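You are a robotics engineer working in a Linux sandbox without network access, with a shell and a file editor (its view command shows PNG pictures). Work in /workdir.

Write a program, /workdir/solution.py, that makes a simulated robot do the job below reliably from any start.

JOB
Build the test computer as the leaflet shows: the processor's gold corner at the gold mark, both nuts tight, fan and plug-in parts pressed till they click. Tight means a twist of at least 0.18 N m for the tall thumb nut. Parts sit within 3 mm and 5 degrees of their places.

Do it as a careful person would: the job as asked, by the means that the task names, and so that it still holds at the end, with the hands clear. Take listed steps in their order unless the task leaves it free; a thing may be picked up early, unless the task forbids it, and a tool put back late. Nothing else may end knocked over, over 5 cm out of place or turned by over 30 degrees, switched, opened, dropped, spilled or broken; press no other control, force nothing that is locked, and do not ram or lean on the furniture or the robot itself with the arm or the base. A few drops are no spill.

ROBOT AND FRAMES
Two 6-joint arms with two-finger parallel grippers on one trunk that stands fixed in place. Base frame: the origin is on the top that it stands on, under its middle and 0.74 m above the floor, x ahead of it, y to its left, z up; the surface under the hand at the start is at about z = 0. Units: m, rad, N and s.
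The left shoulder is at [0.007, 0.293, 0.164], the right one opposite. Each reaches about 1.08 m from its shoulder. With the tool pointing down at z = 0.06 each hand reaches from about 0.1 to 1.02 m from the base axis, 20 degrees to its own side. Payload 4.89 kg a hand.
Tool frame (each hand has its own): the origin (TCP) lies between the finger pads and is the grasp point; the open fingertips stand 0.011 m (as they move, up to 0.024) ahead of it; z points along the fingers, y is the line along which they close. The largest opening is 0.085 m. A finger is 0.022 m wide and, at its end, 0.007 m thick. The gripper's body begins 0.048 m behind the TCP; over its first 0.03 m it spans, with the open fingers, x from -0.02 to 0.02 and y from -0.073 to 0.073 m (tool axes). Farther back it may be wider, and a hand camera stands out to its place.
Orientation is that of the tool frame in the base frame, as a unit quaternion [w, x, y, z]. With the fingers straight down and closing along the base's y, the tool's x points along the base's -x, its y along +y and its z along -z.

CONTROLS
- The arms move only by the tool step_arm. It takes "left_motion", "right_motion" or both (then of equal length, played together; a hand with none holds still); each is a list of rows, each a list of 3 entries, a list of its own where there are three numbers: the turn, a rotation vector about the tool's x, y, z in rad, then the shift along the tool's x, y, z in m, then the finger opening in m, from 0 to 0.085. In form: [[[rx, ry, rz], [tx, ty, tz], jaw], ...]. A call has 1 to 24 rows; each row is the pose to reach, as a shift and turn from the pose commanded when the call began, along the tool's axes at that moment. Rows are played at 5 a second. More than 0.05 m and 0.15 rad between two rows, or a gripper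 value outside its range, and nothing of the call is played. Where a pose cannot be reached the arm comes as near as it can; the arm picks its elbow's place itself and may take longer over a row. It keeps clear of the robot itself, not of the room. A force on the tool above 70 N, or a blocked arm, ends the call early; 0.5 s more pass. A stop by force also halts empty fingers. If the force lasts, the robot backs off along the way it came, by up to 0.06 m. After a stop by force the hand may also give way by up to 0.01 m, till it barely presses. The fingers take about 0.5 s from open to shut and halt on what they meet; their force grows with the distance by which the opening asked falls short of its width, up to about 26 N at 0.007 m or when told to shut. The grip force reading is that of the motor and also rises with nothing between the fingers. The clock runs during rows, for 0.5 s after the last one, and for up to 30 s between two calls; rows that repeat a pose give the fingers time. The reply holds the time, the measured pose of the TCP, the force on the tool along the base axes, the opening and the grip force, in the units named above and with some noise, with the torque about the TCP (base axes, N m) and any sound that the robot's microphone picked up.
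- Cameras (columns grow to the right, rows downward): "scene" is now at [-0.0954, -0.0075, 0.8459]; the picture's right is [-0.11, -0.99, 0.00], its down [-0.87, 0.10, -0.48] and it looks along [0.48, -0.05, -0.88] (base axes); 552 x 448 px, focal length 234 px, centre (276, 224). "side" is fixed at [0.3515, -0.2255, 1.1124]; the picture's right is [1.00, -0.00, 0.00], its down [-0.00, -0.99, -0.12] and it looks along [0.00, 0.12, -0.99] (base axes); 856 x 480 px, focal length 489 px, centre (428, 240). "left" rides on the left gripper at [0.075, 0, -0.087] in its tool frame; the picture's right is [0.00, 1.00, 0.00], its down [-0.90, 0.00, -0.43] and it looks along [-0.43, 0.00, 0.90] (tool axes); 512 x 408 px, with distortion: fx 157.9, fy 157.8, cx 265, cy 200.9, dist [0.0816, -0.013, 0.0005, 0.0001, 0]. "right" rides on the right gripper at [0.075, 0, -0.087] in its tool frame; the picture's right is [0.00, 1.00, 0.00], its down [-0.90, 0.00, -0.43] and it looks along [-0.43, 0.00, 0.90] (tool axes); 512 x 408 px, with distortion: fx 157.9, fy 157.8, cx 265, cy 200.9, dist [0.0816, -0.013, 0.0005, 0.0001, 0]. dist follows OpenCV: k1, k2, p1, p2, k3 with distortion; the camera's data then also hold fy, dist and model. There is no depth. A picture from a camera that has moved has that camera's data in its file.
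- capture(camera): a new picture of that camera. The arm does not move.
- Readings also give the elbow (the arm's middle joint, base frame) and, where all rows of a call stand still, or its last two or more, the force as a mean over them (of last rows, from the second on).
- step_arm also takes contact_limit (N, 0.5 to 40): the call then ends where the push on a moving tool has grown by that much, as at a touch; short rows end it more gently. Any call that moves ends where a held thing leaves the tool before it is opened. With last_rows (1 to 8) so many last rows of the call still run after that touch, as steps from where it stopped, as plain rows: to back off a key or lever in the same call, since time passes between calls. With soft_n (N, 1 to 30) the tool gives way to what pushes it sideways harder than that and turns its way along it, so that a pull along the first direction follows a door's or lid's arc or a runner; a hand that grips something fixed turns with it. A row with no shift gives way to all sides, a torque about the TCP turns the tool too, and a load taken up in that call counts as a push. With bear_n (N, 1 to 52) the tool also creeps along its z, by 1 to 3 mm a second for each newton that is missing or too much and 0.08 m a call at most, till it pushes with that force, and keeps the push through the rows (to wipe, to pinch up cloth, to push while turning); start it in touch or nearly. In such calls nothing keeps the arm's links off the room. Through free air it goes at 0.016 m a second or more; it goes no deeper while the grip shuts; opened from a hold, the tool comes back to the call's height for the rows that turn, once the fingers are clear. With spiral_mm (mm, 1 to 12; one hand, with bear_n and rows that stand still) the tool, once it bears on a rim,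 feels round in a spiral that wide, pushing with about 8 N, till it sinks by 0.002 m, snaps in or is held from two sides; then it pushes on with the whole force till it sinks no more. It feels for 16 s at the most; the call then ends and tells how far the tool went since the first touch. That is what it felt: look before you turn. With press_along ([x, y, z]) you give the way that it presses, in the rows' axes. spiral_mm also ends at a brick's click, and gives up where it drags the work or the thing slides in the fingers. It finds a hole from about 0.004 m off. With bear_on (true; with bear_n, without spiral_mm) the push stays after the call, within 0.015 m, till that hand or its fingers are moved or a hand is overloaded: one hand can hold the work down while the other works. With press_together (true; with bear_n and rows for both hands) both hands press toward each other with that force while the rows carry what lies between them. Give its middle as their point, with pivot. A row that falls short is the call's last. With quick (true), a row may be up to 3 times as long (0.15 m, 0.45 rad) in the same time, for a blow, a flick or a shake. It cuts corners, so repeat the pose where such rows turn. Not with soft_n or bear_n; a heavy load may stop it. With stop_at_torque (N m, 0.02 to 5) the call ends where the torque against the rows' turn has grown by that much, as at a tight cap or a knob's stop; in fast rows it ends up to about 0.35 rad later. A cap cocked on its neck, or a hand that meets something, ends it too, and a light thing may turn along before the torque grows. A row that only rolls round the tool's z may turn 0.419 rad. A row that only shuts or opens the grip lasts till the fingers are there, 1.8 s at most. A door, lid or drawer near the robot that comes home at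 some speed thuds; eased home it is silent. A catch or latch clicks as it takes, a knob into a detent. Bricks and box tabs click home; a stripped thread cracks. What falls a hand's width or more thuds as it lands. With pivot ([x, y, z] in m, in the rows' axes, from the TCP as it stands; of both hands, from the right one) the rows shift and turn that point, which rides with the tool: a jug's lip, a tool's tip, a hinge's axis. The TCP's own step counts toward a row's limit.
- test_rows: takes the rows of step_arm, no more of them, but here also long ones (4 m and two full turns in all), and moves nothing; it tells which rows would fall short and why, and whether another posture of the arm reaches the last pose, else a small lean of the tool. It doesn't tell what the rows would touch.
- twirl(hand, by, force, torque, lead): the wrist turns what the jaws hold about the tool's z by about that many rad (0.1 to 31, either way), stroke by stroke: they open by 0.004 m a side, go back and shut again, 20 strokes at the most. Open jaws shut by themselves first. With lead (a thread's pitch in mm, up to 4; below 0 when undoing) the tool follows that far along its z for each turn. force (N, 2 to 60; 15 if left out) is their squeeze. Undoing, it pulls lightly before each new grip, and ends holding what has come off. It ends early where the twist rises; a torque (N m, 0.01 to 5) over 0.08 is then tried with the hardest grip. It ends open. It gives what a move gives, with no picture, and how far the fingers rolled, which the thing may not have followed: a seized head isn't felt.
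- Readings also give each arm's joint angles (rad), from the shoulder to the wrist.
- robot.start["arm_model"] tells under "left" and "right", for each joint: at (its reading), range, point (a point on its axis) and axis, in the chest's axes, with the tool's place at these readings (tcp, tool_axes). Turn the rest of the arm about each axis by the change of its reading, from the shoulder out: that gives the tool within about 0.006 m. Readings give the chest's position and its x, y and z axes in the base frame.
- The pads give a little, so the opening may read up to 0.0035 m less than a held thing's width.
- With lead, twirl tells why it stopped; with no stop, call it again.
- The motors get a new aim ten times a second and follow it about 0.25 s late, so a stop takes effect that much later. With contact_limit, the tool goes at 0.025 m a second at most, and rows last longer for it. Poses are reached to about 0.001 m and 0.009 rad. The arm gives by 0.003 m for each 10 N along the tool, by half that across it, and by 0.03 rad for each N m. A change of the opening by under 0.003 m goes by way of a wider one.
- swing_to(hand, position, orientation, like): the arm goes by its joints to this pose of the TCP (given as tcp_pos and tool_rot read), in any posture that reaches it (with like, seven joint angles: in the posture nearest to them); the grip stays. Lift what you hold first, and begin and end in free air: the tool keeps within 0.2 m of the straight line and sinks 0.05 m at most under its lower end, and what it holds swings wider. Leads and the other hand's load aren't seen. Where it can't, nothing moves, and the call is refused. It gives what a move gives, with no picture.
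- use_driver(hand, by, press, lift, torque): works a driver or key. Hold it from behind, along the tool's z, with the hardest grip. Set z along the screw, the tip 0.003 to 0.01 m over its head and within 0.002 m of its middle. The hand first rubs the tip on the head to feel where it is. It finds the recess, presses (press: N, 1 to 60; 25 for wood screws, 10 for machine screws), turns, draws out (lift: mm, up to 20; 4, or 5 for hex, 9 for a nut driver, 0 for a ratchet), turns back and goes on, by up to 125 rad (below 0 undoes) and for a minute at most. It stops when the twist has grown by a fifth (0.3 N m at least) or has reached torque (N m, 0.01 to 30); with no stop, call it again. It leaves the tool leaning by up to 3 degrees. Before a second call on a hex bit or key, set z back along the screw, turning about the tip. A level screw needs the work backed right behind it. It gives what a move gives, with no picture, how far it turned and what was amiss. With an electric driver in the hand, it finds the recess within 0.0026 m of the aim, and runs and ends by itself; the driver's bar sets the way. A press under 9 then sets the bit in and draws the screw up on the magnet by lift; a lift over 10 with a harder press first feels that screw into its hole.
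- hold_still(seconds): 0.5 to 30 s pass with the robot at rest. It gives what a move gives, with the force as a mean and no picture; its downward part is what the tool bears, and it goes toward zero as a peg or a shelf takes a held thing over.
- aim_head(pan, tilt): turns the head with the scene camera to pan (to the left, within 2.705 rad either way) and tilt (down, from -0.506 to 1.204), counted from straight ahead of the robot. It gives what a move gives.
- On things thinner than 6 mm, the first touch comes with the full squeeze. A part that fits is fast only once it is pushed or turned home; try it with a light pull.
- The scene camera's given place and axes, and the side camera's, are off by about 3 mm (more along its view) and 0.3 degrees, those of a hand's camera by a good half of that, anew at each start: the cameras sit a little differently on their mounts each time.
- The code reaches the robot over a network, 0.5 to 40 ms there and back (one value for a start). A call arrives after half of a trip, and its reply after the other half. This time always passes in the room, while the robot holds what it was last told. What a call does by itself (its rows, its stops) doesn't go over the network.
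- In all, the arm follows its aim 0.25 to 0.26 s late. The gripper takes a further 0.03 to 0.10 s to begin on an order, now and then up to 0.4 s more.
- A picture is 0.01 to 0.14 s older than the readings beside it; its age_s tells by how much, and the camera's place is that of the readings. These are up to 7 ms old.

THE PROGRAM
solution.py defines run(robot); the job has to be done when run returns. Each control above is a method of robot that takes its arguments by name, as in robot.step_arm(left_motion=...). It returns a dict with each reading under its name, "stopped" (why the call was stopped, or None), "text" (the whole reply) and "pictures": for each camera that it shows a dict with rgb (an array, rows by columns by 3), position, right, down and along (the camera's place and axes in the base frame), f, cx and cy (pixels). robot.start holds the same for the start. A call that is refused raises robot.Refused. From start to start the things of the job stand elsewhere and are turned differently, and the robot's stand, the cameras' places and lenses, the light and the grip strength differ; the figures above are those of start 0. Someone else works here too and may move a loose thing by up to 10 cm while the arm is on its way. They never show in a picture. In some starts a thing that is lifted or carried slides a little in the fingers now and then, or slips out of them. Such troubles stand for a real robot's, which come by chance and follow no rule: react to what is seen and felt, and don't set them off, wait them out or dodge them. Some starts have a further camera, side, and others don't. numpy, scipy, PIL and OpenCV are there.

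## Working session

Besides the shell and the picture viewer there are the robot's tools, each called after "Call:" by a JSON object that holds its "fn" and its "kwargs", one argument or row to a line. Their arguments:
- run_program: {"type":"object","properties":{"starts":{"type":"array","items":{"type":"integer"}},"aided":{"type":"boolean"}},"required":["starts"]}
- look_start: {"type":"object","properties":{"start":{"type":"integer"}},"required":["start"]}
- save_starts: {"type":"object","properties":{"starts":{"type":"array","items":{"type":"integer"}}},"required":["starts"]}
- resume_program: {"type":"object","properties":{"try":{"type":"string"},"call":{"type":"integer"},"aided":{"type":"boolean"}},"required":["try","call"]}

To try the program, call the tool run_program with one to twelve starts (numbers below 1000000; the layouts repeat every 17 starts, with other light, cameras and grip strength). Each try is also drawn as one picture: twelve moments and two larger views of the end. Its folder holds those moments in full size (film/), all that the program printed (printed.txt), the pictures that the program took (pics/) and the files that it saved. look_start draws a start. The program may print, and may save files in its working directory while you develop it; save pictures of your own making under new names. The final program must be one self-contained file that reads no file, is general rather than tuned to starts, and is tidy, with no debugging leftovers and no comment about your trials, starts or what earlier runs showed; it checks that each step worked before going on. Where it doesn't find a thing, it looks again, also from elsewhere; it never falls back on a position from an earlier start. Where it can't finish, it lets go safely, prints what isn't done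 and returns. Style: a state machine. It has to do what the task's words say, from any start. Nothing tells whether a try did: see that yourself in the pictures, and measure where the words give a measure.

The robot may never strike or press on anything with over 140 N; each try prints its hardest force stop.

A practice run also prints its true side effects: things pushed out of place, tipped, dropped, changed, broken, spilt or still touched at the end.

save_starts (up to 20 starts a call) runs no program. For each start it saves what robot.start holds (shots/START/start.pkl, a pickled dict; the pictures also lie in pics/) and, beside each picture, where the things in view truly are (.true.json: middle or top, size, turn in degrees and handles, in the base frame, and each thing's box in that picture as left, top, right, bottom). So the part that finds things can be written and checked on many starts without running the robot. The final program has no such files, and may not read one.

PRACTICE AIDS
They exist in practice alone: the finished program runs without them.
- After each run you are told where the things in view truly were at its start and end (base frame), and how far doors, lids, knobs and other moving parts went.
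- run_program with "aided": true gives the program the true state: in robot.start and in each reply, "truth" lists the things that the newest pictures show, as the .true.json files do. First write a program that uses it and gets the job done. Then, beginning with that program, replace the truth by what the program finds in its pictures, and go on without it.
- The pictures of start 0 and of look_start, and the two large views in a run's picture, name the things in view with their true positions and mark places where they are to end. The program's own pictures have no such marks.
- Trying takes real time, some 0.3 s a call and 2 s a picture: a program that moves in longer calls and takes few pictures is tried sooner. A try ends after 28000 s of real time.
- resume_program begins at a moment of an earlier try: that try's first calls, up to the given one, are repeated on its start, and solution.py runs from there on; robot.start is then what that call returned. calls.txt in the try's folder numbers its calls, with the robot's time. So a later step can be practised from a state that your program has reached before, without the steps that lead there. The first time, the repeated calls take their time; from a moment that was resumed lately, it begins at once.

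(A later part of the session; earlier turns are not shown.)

```bash
cd /workdir; ls; wc -l src/*.py; cat mk.sh lg.sh ed.py
```

```text
MR.pkl
ba.py
base0.py
cal0.pkl
close.pkl
dbg.py
dev.py
devfn.py
ed.py
fake.py
found_0.pkl
found_10.pkl
lg.sh
m1.py
m2.py
m3.py
m4.py
m5.py
m6.py
m7.py
mk.sh
pics
q1.py
q10.py
q2.py
q3.py
q4.py
q5.py
q6.py
q7.py
q8.py
q9.py
r1.py
r2.py
r3.py
r4.py
r5.py
runs
s1.py
s2.py
s3.py
shots
solution.py
src
src_ctx3
src_ctx4
start0
t2.py
t_find.py
t_plan.py
tools.py
truths.pkl
v
xp1.py
xp2.py
xp3.py
xp4.py
xp_common.py
xp_log.py
xp_truth.py
   178 src/a_geometry.py
   182 src/b_shape.py
   197 src/c_view.py
   129 src/d_models.py
   134 src/e_parts.py
   143 src/f_find.py
   250 src/g_hand.py
   308 src/h_plan.py
   219 src/i_cell.py
   350 src/k_job.py
  2090 total
cd /workdir; cat src/[a-z]_*.py xp_log.py "$@" > solution.py; python3 -c "compile(open('/workdir/solution.py').read(),'s','exec')"
# lg.sh run from to
python3 - "$@" <<'P'
import sys,re,os
run,a,b=(sys.argv[1:]+[''])[:3]; W=int(os.environ.get('W',200)); on=False; out=[]; st=''
for l in open(f'/workdir/runs/{run}/detail.txt'):
    l=l.rstrip()
    if re.search(a,l): on=True
    if on and b and re.search(b,l): break
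    if not on: continue
    if not l.startswith((' ','!')): st=l.split()[0]
    if l.startswith('    settled'):
        n=int(l.split()[-1]); 
        if st in('insert','hand_over'):
            del out[len(out)-n:len(out)-1]
        continue
    if re.match('    stock|next_part|plan |approach|grasp|carry_over|release|aim|    board|push_home',l): continue
    if st=='screw' and l.startswith('     #') and '[' not in l.split(' o')[-1]: continue
    if st=='release' and l.startswith('     #') and 'heard' not in l: continue
    if l.startswith('    measure') and not os.environ.get('M') and st!='check': continue
    l=re.sub(r'stopped in row \d+ \(\w+ hand\): the force on the tool changed by as much as was asked.*','TOUCH',l)
    l=re.sub(r'stopped in row \d+ \(\w+ hand\):','S:',l); l=re.sub(r"the \w+ tool went since the first touch: \[.*?\]',",'',l); l=re.sub(r' real\d+','',l)
    l=re.sub(r' +',' ',l).replace('[ ','[').replace(' ]',']').replace("'",'').replace('-0. ','0 ').replace('. ',' ').replace('.]',']').replace('bear_n: ','b').replace(', spiral_mm: ',' sp')
    l=re.sub(r' t\d{2,} ',' ',l).replace('it sank and bears again, or is held from both sides','SANK')
    out.append(l[:W])
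print('\n'.join(out))
P
def sub(f,a,b):
    f='/workdir/'+f; s=open(f).read(); assert s.count(a)==1,(f,a,s.count(a)); open(f,'w').write(s.replace(a,b))
def between(f,a,b,new):
    f='/workdir/'+f; s=open(f).read(); assert s.count(a)==1,(f,a,s.count(a)); i=s.index(a); j=s.index(b,i+1); open(f,'w').write(s[:i]+new+s[j:])
```

```bash
cd /workdir; cat src/k_job.py
```

```text
# ----------------------------------------------------------------------------
# The job
# ----------------------------------------------------------------------------

STIFFNESS = 3.3    # N for each mm that the arm gives along the tool
NUT_TORQUE = 0.25  # N m
PATIENCE = 10      # troubles with one part before the job is given up


class Job:
    """The state machine: each state is a method that returns the next state."""

    def __init__(self, robot):
        self.cell = Cell(robot)
        self.rig, self.bench = self.cell.rig, self.cell.bench
        self.part = self.hand = None  # the part whose turn it is, and the hand that deals with it
        self.begin_afresh()

    def begin_afresh(self):
        self.troubles = self.misses = self.rounds = 0
        self.last_seen, self.guesses, self.views = None, [], []
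        self.pick = self.put = self.meeting = None
        self.shunned = []
        self.watched = False

    def run(self):
        state = self.survey
        while state:
            try:
                state = state()
            except (Trouble, self.rig.robot.Refused) as trouble:
                print(f"{self.part.name if self.part else 'bench'}: {trouble}")
                self.troubles += 1
                if state == self.give_up:
                    break
                state = self.recover if self.troubles <= PATIENCE else self.give_up
        undone = [part.name for part in self.bench.parts if not part.fitted]
        print("Not done: " + ", ".join(undone) if undone else "The test computer is built.")

    # Finding

    def survey(self):
        cell = self.cell
        first = cell.find_mainboard()
        close, wide = [], []
        for hand in cell.hands:
            close += cell.look_from(hand, cell.board_poses(hand))
            wide += cell.look_from(hand, cell.overview_poses(hand))
        if len(close) < 4 or cell.calibrate(close, first + wide) < 0.55:
            raise Trouble("the pictures of the mainboard do not agree")
        cell.take_stock(close + wide, thorough=False)
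        return self.next_part

    def next_part(self):
        self.begin_afresh()
        self.part = next((part for part in self.bench.parts if not part.fitted), None)
        if self.part is None:
            return self.finish
        return self.find if self.part.pose is None else self.inspect

    def find(self):
        """Look for the part round where it was last, then over the whole bench."""
        part, cell = self.part, self.cell
        if not self.guesses and self.last_seen is not None:
            around_here, self.last_seen = self.last_seen, None
            self.guesses = cell.guesses(part, cell.look_round(around_here), grid_of(around_here, 130, 130), 0.05)[:2]
        if self.guesses:
            part.pose = self.guesses.pop(0)
        else:
            self.rounds += 1
            cell.take_stock(cell.look_over_bench(((110, -50), (-50, 110), (200, -130))[self.rounds % 3]), thorough=True)
        if part.pose is None:
            raise Trouble("it is not to be seen")
        return self.inspect

    def inspect(self):
        part = self.part
        self.views = self.cell.close_views(part)
        if not (self.views and self.cell.recognise(part, self.views)):
            if not part.decoys:
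                self.last_seen = part.middle
            part.decoys.append(part.middle)
            part.pose = None
            raise Trouble("it is not where it seemed to be")
        self.cell.measure_neighbours(part, self.views)
        part.decoys, self.guesses = [], []
        return self.plan

    # Taking

    def plan(self):
        part, hands = self.part, self.cell.hands
        grips = [grip for grip in part.design.grips
                 if all(max(apart(part.pose @ grip.pose, tool)) > 15 for tool in self.shunned)]
        direct, cost = plan_direct(hands, self.bench, part, part.pose, grips)
        self.pick, self.put, self.meeting = *(direct or (None, None)), None
        if cost > 18:
            picks = reaches(hands, part.design, grips, [part.pose], self.bench.things(part), 150)
            passed, passed_cost = plan_handover(picks, self.bench, part)
            if passed_cost + 3 < cost:
                self.pick, self.put, self.meeting = passed
            elif not direct and picks:
                self.pick = picks[0]
        if self.pick is None:
            self.shunned = []
            raise Trouble("there is no room to take it")
        self.hand = self.pick.hand
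        return self.approach

    def approach(self):
        """Come near, and see whether the part is still there."""
        part, hand, cell = self.part, self.hand, self.cell
        cell.park(hand.other)
        self.shunned.append(self.pick.tool)
        cell.go(hand, self.pick.tool @ shift(0, 0, -45), self.pick.opening)
        view = hand.look()
        _, pose = cell.measure(part, part.pose, self.views + [view])
        if max(apart(pose, part.pose)) > 3 or likeness(part.design.shape, pose[None], [view])[0] < 0.35:
            hand.advance(-30)
            raise Trouble("it is no longer as it was")
        part.pose = pose
        return self.grasp

    def grasp(self):
        part, hand, grip = self.part, self.hand, self.pick.grip
        goal = part.pose @ grip.pose
        hand.settle(goal @ shift(0, 0, -26), fingertips(hand.opening), 0.7)
        if hand.advance(26, 8, wait=1, contact_limit=6) and apart(hand.tool, goal)[0] > 2.5:
            hand.advance(-40)
            raise Trouble("the fingers met something")
        hand.set_jaw(0)
        if abs(hand.opening - grip.width) > min(3.0, 0.7 * grip.width):
            hand.set_jaw(self.pick.opening)
            hand.advance(-45)
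            raise Trouble("the fingers did not close on it as they should")
        pose, part.pose = part.pose, None
        hand.take(part, grip, pose)
        if hand.lift(30, contact_limit=15) and hand.holding:
            hand.let_go(self.pick.opening)
            part.pose = pose
            raise Trouble("it does not come free")
        self.check_hold()
        self.shunned.pop()
        if self.put is None:
            return self.set_down
        return self.carry_over if self.meeting is None else self.hand_over

    def check_hold(self):
        if not self.hand.holding:
            raise Trouble("it has slipped out of the fingers")

    def hand_over(self):
        giver, taker, grip, cell = self.hand, self.hand.other, self.put.grip, self.cell
        cell.go(giver, self.meeting @ inverse(giver.carried))
        self.check_hold()
        opening = min(WIDE, grip.width + 10)
        cell.go(taker, giver.load @ grip.pose @ shift(0, 0, -60), opening)
        if not cell.measure_load(giver, [giver.look(), taker.look()]):
            raise Trouble("it is not seen in the fingers")
        if hands_clear(self.part.design, giver.present_grip(), grip, opening) < 0.5:
            raise Trouble("it has moved too far in the fingers to be passed on")
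        goal = giver.load @ grip.pose
        taker.settle(goal @ shift(0, 0, -30), fingertips(opening), 0.7)
        if taker.advance(30, 8, wait=1, contact_limit=6):
            taker.advance(-50)
            raise Trouble("the other hand met something")
        taker.set_jaw(0)
        if abs(taker.opening - grip.width) > min(3.0, 0.7 * grip.width):
            taker.let_go(opening)
            raise Trouble("the other hand did not get hold of it")
        taker.take(self.part, grip, giver.load)
        self.hand = taker
        giver.let_go(giver.opening + 8, 60)
        self.check_hold()
        return self.carry_over

    def regrip(self):
        """The part sits so in the fingers that it can't be fitted: pass it to the other hand, or put it down."""
        hand = self.hand
        passed, _ = plan_handover([Reach(hand, hand.present_grip(), hand.load, hand.opening, 0)], self.bench, self.part)
        if passed is None:
            return self.set_down
        _, self.put, self.meeting = passed
        self.cell.park(hand.other)
        return self.hand_over

    def set_down(self):
        """Put the part on a clear spot, to take it anew."""
        hand = self.hand
        self.cell.park(hand.other)
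        spots = list(itertools.islice(clear_spots(hand, self.bench), 16))
        if not spots:
            raise Trouble("there is no clear spot for it")
        handy = (spot for spot in spots if plan_direct(self.cell.hands, self.bench, self.part, spot, self.part.design.grips)[0])
        self.cell.go(hand, raised(next(handy, spots[0]) @ inverse(hand.carried), 20))
        hand.lift(-32, 4, contact_limit=3)
        self.part.pose = hand.load
        hand.let_go(hand.opening + 10)
        return self.inspect

    # Fitting

    def seat(self):
        """The seat of the held part that needs the least turning."""
        return min(self.bench.seats(self.part), key=lambda seat: apart(seat, self.put.pose)[1])

    def height(self):
        """How far the held part is above its seat."""
        return self.hand.load[2, 3] - self.seat()[2, 3]

    def carry_over(self):
        hand, lead = self.hand, self.part.design.lead
        self.cell.park(hand.other)
        self.cell.go(hand, raised(self.seat() @ inverse(hand.carried), lead + 14))
        self.check_hold()
        self.watched = self.cell.watch(hand.other, lead + 14)
        return self.aim

    def look_with_both(self):
        return [self.hand.look()] + ([self.hand.other.look()] if self.watched else [])

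    def aim(self):
        hand, cell = self.hand, self.cell
        self.check_hold()
        views = self.look_with_both()
        if not cell.measure_load(hand, views):
            raise Trouble("it is not seen in the fingers")
        cell.measure_board(views)
        goal = self.seat() @ inverse(hand.carried)
        if hand.arm.solve(goal, hand.joints) is None or hand_boxes(round(hand.opening + 3)).at(goal).gap(self.bench.things()) < -1.5:
            return self.regrip
        return self.insert

    def insert(self):
        hand, design = self.hand, self.part.design
        goal = self.seat() @ inverse(hand.carried)
        hand.settle(raised(goal, design.lead + 2.5), carry(hand.carried, design.foot), 0.5)
        self.rig.heard.clear()
        hand.lift(-design.lead - 6, 2, contact_limit=4)
        self.check_hold()
        hand.bear(5)
        if self.height() > design.entered:
            hand.bear(10, spiral_mm=3)
        if self.height() > design.entered:
            self.misses += 1
            hand.lift(design.lead + 14 - self.height())
            if self.misses % 3 == 0:
                raise Trouble("it does not go in")
            return self.aim
        return {LAID: self.release, CLICKED: self.push_home, SCREWED: self.screw}[design.fastening]

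    def push_home(self):
        for force in (14, 20, 26):
            if not self.rig.has_heard("snap"):
                self.hand.bear(force, 5)
        return self.release

    def screw(self):
        """Run the nut down with long strokes of the wrist, then tighten it."""
        hand = self.hand
        self.ease()
        self.cell.park(hand.other)
        self.watched = False
        sense = hand.arm.axes[5] @ hand.arm.tool[:3, 2]
        for _ in range(5):
            hand.set_jaw(hand.grip.width + 9)
            hand.roll(-2.9 - sense * hand.joints[5])
            hand.set_jaw(0)
            self.check_hold()
            if hand.roll(5.8, stop_at_torque=0.12):
                break
            hand.lift(-0.92)
        for _ in range(3):
            reply = self.rig.call("twirl", hand=hand.side, by=12, force=15, torque=NUT_TORQUE, lead=1.0)
            hand.aim, hand.jaw = hand.tool, min(WIDE, hand.opening)
            if reply["stopped"]:
                break
        self.tight = "torque asked for" in str(reply["stopped"])
        return self.release

    def ease(self):
        """Take the push off the part."""
        self.hand.lift(max(0.0, self.hand.force[2] - 1) / STIFFNESS, 1.5, wait=1)

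    def release(self):
        hand = self.hand
        self.part.pose = self.seat()
        hand.let_go(max(hand.opening, hand.opening + self.put.opening - hand.grip.width) if hand.jaw == 0 else hand.jaw)
        return self.check

    def check(self):
        """See whether the part sits at its place."""
        part, seat = self.part, self.seat()
        views = self.look_with_both()
        merit, pose = self.cell.measure(part, seat, views)
        if part.design.fastening == CLICKED and not self.rig.has_heard("snap"):
            part.pose = pose
            return self.thumb
        part.fitted = True
        return self.next_part

    def thumb(self):
        """Press the part home with the tips of the shut fingers."""
        part, hand = self.part, self.hand
        tip = carry(part.pose, (0, 0, part.design.size[2]))
        goal = frame(hand.aim[:3, :3], tip) @ shift(0, 0, -tip_depth(0))
        hand.set_jaw(0)
        hand.move(raised(goal, 10), 8)
        hand.lift(-20, 2, contact_limit=4)
        for force in (20, 30, 40, 50):
            if not self.rig.has_heard("snap"):
                hand.bear(force, 5)
        hand.lift(50)
        hand.set_jaw(WIDE)
        self.look_with_both()
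        part.pose, part.fitted = self.seat(), True
        return self.next_part

    # Ending, well or badly

    def recover(self):
        """Get back to a known state after a step that has not worked."""
        part = self.part
        if part is None:
            return self.survey
        holder = next((hand for hand in self.cell.hands if hand.part), None)
        if holder and holder.holding:
            self.hand = holder
            return self.regrip
        if holder:
            self.last_seen, holder.part = holder.load[:3, 3], None
            holder.lift(max(0, 120 - holder.aim[2, 3]))
        return self.find if part.pose is None else self.inspect

    def give_up(self):
        for self.hand in self.cell.hands:
            if self.hand.holding:
                self.set_down()
        return self.finish()

    def finish(self):
        for hand in sorted(self.cell.hands, key=lambda hand: hand is self.hand):
            self.cell.park(hand)
        return None


def run(robot):
    Job(robot).run()
```

View /workdir/v/leaf.png

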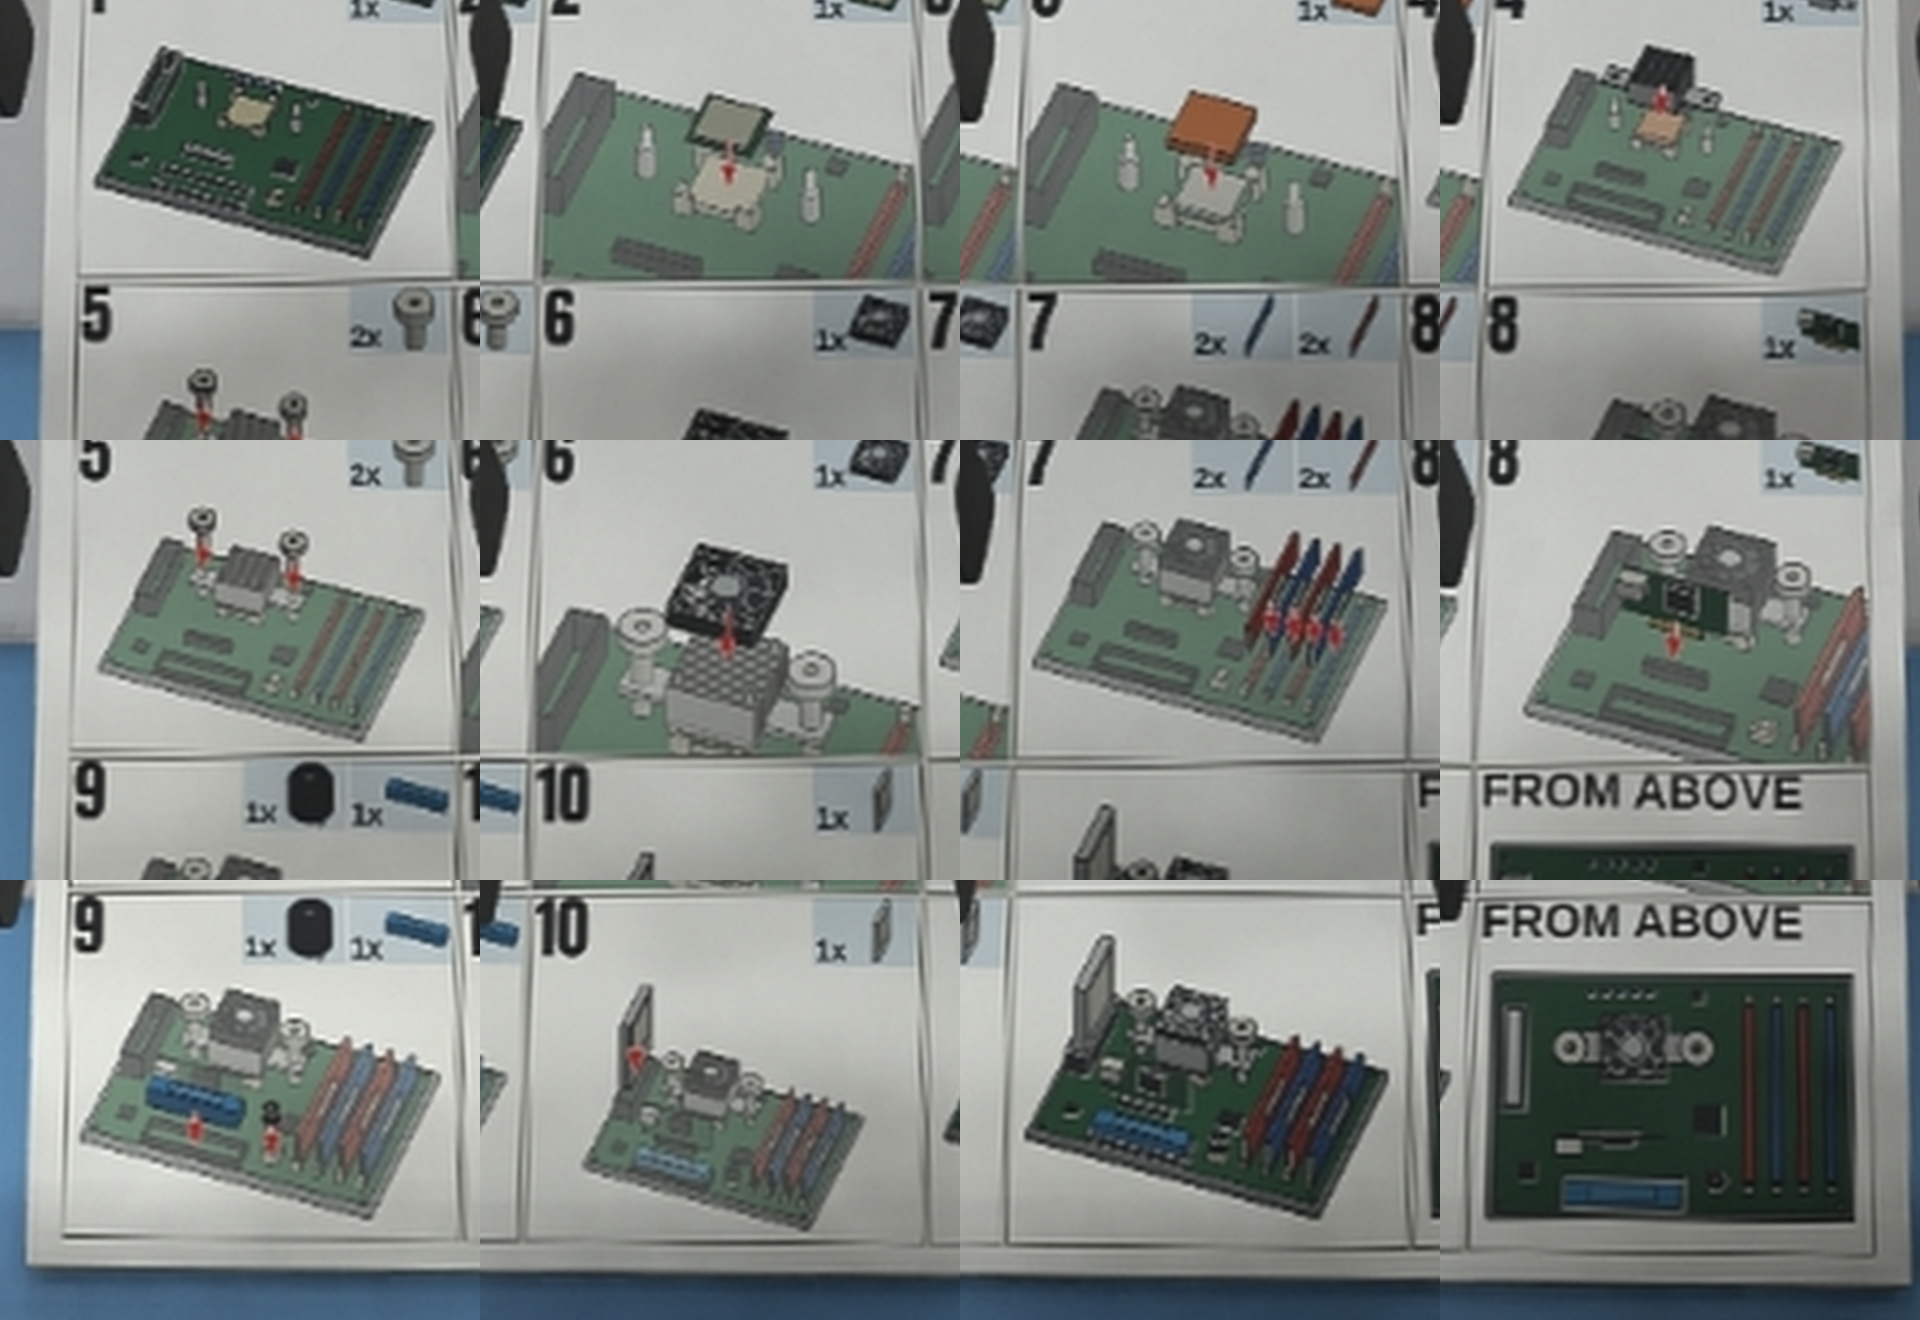

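```bash
cd /workdir; cat src/a_geometry.py src/b_shape.py
```

```text
import functools
import itertools

import cv2
import numpy as np
from scipy import ndimage
from scipy.spatial.transform import Rotation

# ----------------------------------------------------------------------------
# Poses and solids
# ----------------------------------------------------------------------------

X, Y, Z = np.eye(3)
SAME = np.eye(4)


def frame(rot=None, at=(0, 0, 0)):
    pose = np.eye(4)
    if rot is not None:
        pose[:3, :3] = rot
    pose[:3, 3] = at
    return pose


def shift(x, y, z):
    return frame(None, (x, y, z))


def turn(axis, degrees):
    return frame(cv2.Rodrigues(np.radians(degrees) * np.asarray(axis, float))[0])


def twist(six):
    """The pose for a shift (mm) and a rotation vector (degrees)."""
    return frame(cv2.Rodrigues(np.radians(six[3:6]))[0], six[:3])


def untwist(pose):
    return np.r_[pose[:3, 3], Rotation.from_matrix(pose[:3, :3]).as_rotvec(degrees=True)]


def inverse(pose):
    return frame(pose[:3, :3].T, -pose[:3, :3].T @ pose[:3, 3])


def carry(pose, points):
    return np.asarray(points, float) @ pose[:3, :3].T + pose[:3, 3]


def raised(pose, height):
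    return shift(0, 0, height) @ pose


def nudged(pose, six):
    """The pose shifted, and turned about its own origin, along the base axes."""
    step = twist(np.asarray(six, float))
    return frame(step[:3, :3] @ pose[:3, :3], pose[:3, 3] + step[:3, 3])


def difference(pose, other):
    """The six numbers by which other must be nudged to become pose."""
    return untwist(frame(pose[:3, :3] @ other[:3, :3].T, pose[:3, 3] - other[:3, 3]))


def apart(pose, other):
    """Distance (mm) and angle (degrees) between two poses."""
    six = difference(pose, other)
    return norm(six[:3]), norm(six[3:])


def norm(vectors):
    return np.linalg.norm(vectors, axis=-1)


def unit(vectors):
    vectors = np.asarray(vectors, float)
    return vectors / np.maximum(norm(vectors), 1e-9)[..., None]


def axes_from(z_axis, y_hint):
    x_axis = unit(np.cross(y_hint, z_axis))
    return np.column_stack([x_axis, np.cross(unit(z_axis), x_axis), unit(z_axis)])


def spread(low, high, step):
    """Evenly spaced cell middles from low to high."""
    count = max(1, int(round((high - low) / step)))
    return low + (np.arange(count) + 0.5) * (high - low) / count


class Boxes:
    """Oriented boxes, for clearance and line-of-sight tests."""

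    def __init__(self, poses=(), halves=()):
        self.poses = np.asarray(poses, float).reshape(-1, 4, 4)
        self.halves = np.asarray(halves, float).reshape(-1, 3)

    def __add__(self, other):
        return Boxes(np.concatenate([self.poses, other.poses]), np.concatenate([self.halves, other.halves]))

    def __len__(self):
        return len(self.halves)

    def __getitem__(self, which):
        return Boxes(self.poses[which], self.halves[which])

    def at(self, pose):
        return Boxes(pose @ self.poses, self.halves)

    def grown(self, margin):
        return Boxes(self.poses, self.halves + margin)

    def bounds(self):
        reach = np.einsum("nij,nj->ni", abs(self.poses[:, :3, :3]), self.halves)
        return self.poses[:, :3, 3] - reach, self.poses[:, :3, 3] + reach

    def near(self, point, radius):
        return self[self.distances(np.array([point], float))[0] < radius]

    def local(self, points):
        return np.einsum("pni,nij->pnj", points[:, None] - self.poses[:, :3, 3], self.poses[:, :3, :3], optimize=True)

    def distances(self, points):
        """Signed distance of each point to each box."""
        outside = abs(self.local(points)) - self.halves
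        return norm(np.maximum(outside, 0)) + np.minimum(outside.max(-1), 0)

    def crossed(self, points, eye):
        """For each point and box: does the box cut the line from the point to the eye?"""
        start = self.local(points)
        way = self.local(np.array([eye], float)) - start
        way[abs(way) < 1e-9] = 1e-9
        first, second = (-self.halves - start) / way, (self.halves - start) / way
        enter, leave = np.minimum(first, second).max(-1), np.maximum(first, second).min(-1)
        return (enter < leave) & (leave > 0) & (enter < 1)

    def corners(self):
        signs = np.array(list(itertools.product((-1, 1), repeat=3)))
        return (signs * self.halves[:, None]) @ self.poses[:, :3, :3].transpose(0, 2, 1) + self.poses[:, None, :3, 3]

    def gap(self, other, far=30.0):
        """A lower bound of the clearance between two sets of boxes; negative where they overlap."""
        (low, high), (other_low, other_high) = self.bounds(), other.bounds()
        rough = np.maximum(low[:, None] - other_high, other_low - high[:, None]).max(-1, initial=-1e9)
        mine, theirs = np.nonzero(rough < far)
        if not len(mine):
            return far
        one, two = self.poses[mine, :3, :3].transpose(0, 2, 1), other.poses[theirs, :3, :3].transpose(0, 2, 1)
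        skew = np.cross(one[:, :, None], two[:, None]).reshape(-1, 9, 3)
        axes = np.concatenate([one, two, np.where(norm(skew)[..., None] > 1e-3, unit(skew), Z)], 1)
        between = self.poses[mine, :3, 3] - other.poses[theirs, :3, 3]
        gaps = (abs(axes @ between[..., None]) - abs(axes @ one.transpose(0, 2, 1)) @ self.halves[mine, :, None]
                - abs(axes @ two.transpose(0, 2, 1)) @ other.halves[theirs, :, None])
        return min(far, np.maximum(gaps.max((1, 2)), rough[mine, theirs]).min())


def block(xs, ys, zs):
    """One box between the given limits."""
    limits = np.array([xs, ys, zs], float)
    return Boxes(frame(None, limits.mean(1)), abs(limits[:, 1] - limits[:, 0]) / 2)


def beam(start, end, half_x, half_y, extra=0.0, y_hint=None):
    """One box from start to end, longer by extra at both ends."""
    start, end = np.asarray(start, float), np.asarray(end, float)
    if y_hint is None:
        y_hint = np.eye(3)[np.argmin(abs(end - start))]
    return Boxes(frame(axes_from(end - start, y_hint), (start + end) / 2), (half_x, half_y, norm(end - start) / 2 + extra))


def rod(start, end, radius):
    """Boxes that fill a cylinder."""
    one = beam(start, end, radius * 0.97, radius * 0.42)
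    return Boxes([one.poses[0] @ turn(Z, angle) for angle in (0, 45, 90, 135)], [one.halves[0]] * 4)


def total(many):
    return sum(many, Boxes())


# Colours as the logarithms of red and blue over green, with the grey of the kitting board as neutral.
HUES = [(-0.5, -0.32), (0.62, -0.02), (-0.27, 0.44), (-0.56, 0.33), (0.47, -0.45), (0.13, -0.5), (0.33, 0.08), (-0.28, 0.22), (0, 0)]
GREEN, RED, BLUE, CYAN, COPPER, GOLD, PINK, TABLE, GREY, DARK, METAL = range(11)
DIRECTIONS = np.array([(np.sqrt(1 - z * z) * np.cos(2.4 * k), np.sqrt(1 - z * z) * np.sin(2.4 * k), z)
                       for k, z in enumerate(spread(-1, 1, 0.0125))], np.float32)


class Shape:
    """The model of a thing: solids, with points along their edges and on their coloured faces."""

    def __init__(self, step=2.0, face_step=2.5):
        self.step, self.face_step = step, face_step
        self.boxes = Boxes()
        self.edges = np.zeros((0, 16))  # point, tangent, two face normals, round side?, solid, weight, exact?
        self.faces = np.zeros((0, 9))   # point, normal, area, colour, solid

    def _edge(self, start, end, one, two, weight, rounded=False, exact=True):
        start, end = np.asarray(start, float), np.asarray(end, float)
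        if weight:
            length = norm(end - start)
            points = start + spread(0, 1, self.step / length)[:, None] * (end - start)
            rest = np.r_[unit(end - start), one, two, rounded, len(self.boxes) - 1, weight * length / len(points), exact]
            self.edges = np.vstack([self.edges, np.c_[points, np.tile(rest, (len(points), 1))]])

    def _face(self, points, normals, area, colour):
        if colour is not None:
            rest = np.tile([area / len(points), colour, len(self.boxes) - 1], (len(points), 1))
            self.faces = np.vstack([self.faces, np.c_[points, np.broadcast_to(normals, points.shape), rest]])

    def box(self, xs, ys, zs, colour=None, weight=1.0):
        self.boxes += block(xs, ys, zs)
        middle, half = self.boxes.poses[-1, :3, 3], self.boxes.halves[-1]
        for k in range(3):
            along, one, two = np.eye(3)[[k, k - 1, k - 2]]
            for a, b in itertools.product((-1, 1), repeat=2):
                base = middle + half * (a * one + b * two)
                self._edge(base - half * along, base + half * along, a * one, b * two, weight)
            grid = np.array([a * one + b * two for a in spread(-half[k - 1], half[k - 1], self.face_step)
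                             for b in spread(-half[k - 2], half[k - 2], self.face_step)])
            for side in (-1, 1):
                self._face(middle + side * half * along + grid, side * along, 4 * half[k - 1] * half[k - 2], colour)
        return self

    def cylinder(self, x, y, radius, zs, colour=None, weight=1.0):
        self.boxes += block((x - 0.9 * radius, x + 0.9 * radius), (y - 0.9 * radius, y + 0.9 * radius), zs)
        angles = spread(0, 2 * np.pi, 2 * np.pi / (32 if radius > 4 else 16))
        outward = np.c_[np.cos(angles), np.sin(angles), 0 * angles]
        for one, two in zip(outward, np.roll(outward, 1, 0)):
            foot = (x, y, 0) + radius * unit(one + two)
            self._edge(foot + zs[0] * Z, foot + zs[1] * Z, one, two, weight, rounded=True)
        angles = spread(0, 2 * np.pi, min(self.face_step / radius, 1.0))
        outward = np.c_[np.cos(angles), np.sin(angles), 0 * angles]
        heights = spread(*zs, self.face_step)
        self._face(np.vstack([(x, y, z) + radius * outward for z in heights]), np.tile(outward, (len(heights), 1)),
                   2 * np.pi * radius * (zs[1] - zs[0]), colour)
        count = max(1, int(np.pi * (radius / self.face_step) ** 2))
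        angles, radii = 2.4 * np.arange(count), radius * np.sqrt((np.arange(count) + 0.3) / (count + 0.5))
        for z, side in zip(zs, (-1, 1)):
            self.ring(x, y, z, radius, side, weight, rim=True)
            self._face(np.c_[x + radii * np.cos(angles), y + radii * np.sin(angles), np.full(count, z)],
                       side * Z, np.pi * radius ** 2, colour)
        return self

    def ring(self, x, y, z, radius, side=1, weight=1.0, rim=False):
        """A circle on a face that looks along side * z."""
        for angle in spread(0, 2 * np.pi, min(self.step / radius, 0.6)):
            outward = np.array([np.cos(angle), np.sin(angle), 0])
            point, half = (x, y, z) + radius * outward, np.cross(Z, outward) * min(self.step, 0.6 * radius) / 2
            self._edge(point - half, point + half, side * Z, outward if rim else side * Z, weight)
        return self

    def paint(self, xs, ys, zs, colour, weight=1.0):
        """Give the faces within these limits another colour."""
        inside = block(xs, ys, zs).distances(self.faces[:, :3])[:, 0] <= 0
        self.faces[inside, 6] *= weight
        self.faces[inside, 7] = colour
        return self

    def hatch(self, xs, ys, z):
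        """Close lines along y on a face that looks up: they tell what the thing is, but not exactly where."""
        for k, x in enumerate(spread(*xs, 0.4)):
            y = np.interp(0.618 * k % 1, (0, 1), ys)
            self._edge((x, y - 1, z), (x, y + 1, z), Z, Z, 1.2, exact=False)
        return self

    def outline(self, xs, ys, z):
        """A rectangle drawn on a face that looks up."""
        corners = [(xs[0], ys[0], z), (xs[1], ys[0], z), (xs[1], ys[1], z), (xs[0], ys[1], z)]
        for start, end in zip(corners, corners[1:] + corners[:1]):
            self._edge(start, end, Z, Z, 1.0)
        return self

    def _unhidden(self, points, solids, eye):
        crossed = self.boxes.crossed(points + 0.05 * unit(eye - points), eye)
        return ~(crossed & (np.arange(len(self.boxes)) != solids[:, None])).any(1)

    def edges_from(self, eye):
        """The edge points that can be seen from eye (in the shape's frame)."""
        sight = unit(eye - self.edges[:, :3])
        one, two = (sight * self.edges[:, 6:9]).sum(1), (sight * self.edges[:, 9:12]).sum(1)
        edges = self.edges[np.where(self.edges[:, 12] > 0, one * two < 0, np.maximum(one, two) > 0.03)]
        return edges[self._unhidden(edges[:, :3], edges[:, 13], eye)]

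    def faces_from(self, eye):
        """The face points that can be seen from eye, with the area that they show."""
        facing = (unit(eye - self.faces[:, :3]) * self.faces[:, 3:6]).sum(1)
        faces = self.faces[facing > 0.05]
        faces[:, 6] *= facing[facing > 0.05]
        return faces[self._unhidden(faces[:, :3], faces[:, 8], eye)]

    def size(self):
        low, high = self.boxes.bounds()
        return high.max(0) - low.min(0)

    def middle(self):
        return self.boxes.bounds()[0].min(0) + self.size / 2

    def colour(self):
        return np.bincount(self.faces[:, 7].astype(int), self.faces[:, 6]).argmax()

    @functools.lru_cache(maxsize=None)
    def sketch(self, direction, count):
        """As seen from one of the directions: so many points on edges, beside those along the edges, on faces and
        round the outline; the colours of the face points; the length of the edges and the area of the faces."""
        sight = DIRECTIONS[direction]
        eye = self.middle + sight * (170 + max(self.size) / 2)
        edges, faces = self.edges_from(eye), self.faces_from(eye)
        outside = np.concatenate([edges[:, :3] + side * unit(np.cross(edges[:, 3:6], sight)) for side in (-5, 5)])
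        outside = outside[~self.boxes.grown(2.5).crossed(2 * outside - eye, eye).any(1)]
        sums = [np.cumsum(edges[:, 14] * norm(np.cross(edges[:, 3:6], sight))), np.cumsum(faces[:, 6]), np.arange(len(outside))]
        edges, faces, outside = (points[np.searchsorted(upto, spread(0, 1, 1 / count) * upto[-1])]
                                 for points, upto in zip((edges, faces, outside), sums))
        points = np.r_[edges[:, :3], edges[:, :3] + edges[:, 3:6], faces[:, :3], outside[::2]].T.astype(np.float32)
        return points, faces[:, 7].astype(np.int32), sums[0][-1], sums[1][-1]


# ----------------------------------------------------------------------------
# The hand
# ----------------------------------------------------------------------------

WIDE = 85.0
DOWN = turn(Y, 180)
MOUNT = shift(75, 0, -87) @ turn(Y, -25.52) @ turn(Z, 90)
PALM = (block((-12, 12), (-22, 22), (-70, -48)) + block((-19, 19), (-40, 40), (-100, -66))
        + rod((0, 0, -150), (0, 0, -97), 39) + block((-59, -33), (-18, 18), (-119, -83)))
CAMERA_BODY = (block((-21, 21), (-16, 16), (-26, 3)).at(MOUNT) + beam((30, 0, -135), (80, 0, -105), 7, 8, y_hint=Y))


def tip_depth(opening):
    """How far the fingertips stand ahead of the TCP."""
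    return np.sqrt(57.5 ** 2 - (37 - (WIDE - opening) / 2) ** 2) - 33


def fingers(opening):
    """The pads and their backs."""
    tip, half = tip_depth(opening), opening / 2
    one = block((-11, 11), (half, half + 7.5), (tip - 38, tip)) + block((-8, 8), (half + 7, half + 13), (tip - 40, tip - 7))
    return one + one.at(turn(Z, 180))


def fingertips(opening):
    return np.array([(11 * i, opening / 2 * j, tip_depth(opening)) for i in (-1, 1) for j in (-1, 1)])


def knuckles(opening):
    tip, half = tip_depth(opening), opening / 2
    swing = np.arcsin(37 / 57.5) - np.arcsin((37 - (WIDE - opening) / 2) / 57.5)
    elbow = np.array([0, 30.6 + 31.8 * np.cos(swing - 0.13), -83.5 + 31.8 * np.sin(swing - 0.13)])
    inner, outer = np.array([0, half + 7.7, tip - 44.5]), np.array([0, half + 25.7, tip - 51])
    one = (beam((0, 13.2, -77.5), inner, 6, 17.5, -3, X) + beam(elbow, outer, 6, 13.5, 5, X)
           + beam(inner, outer, 7.5, 10, 6, X) + beam((0, 30.6, -83.5), elbow, 7, 13.5, 6, X))
    return one + one.at(turn(Z, 180))


@functools.lru_cache(maxsize=200)
def hand_boxes(opening):
    return fingers(opening) + knuckles(opening) + PALM + CAMERA_BODY
```

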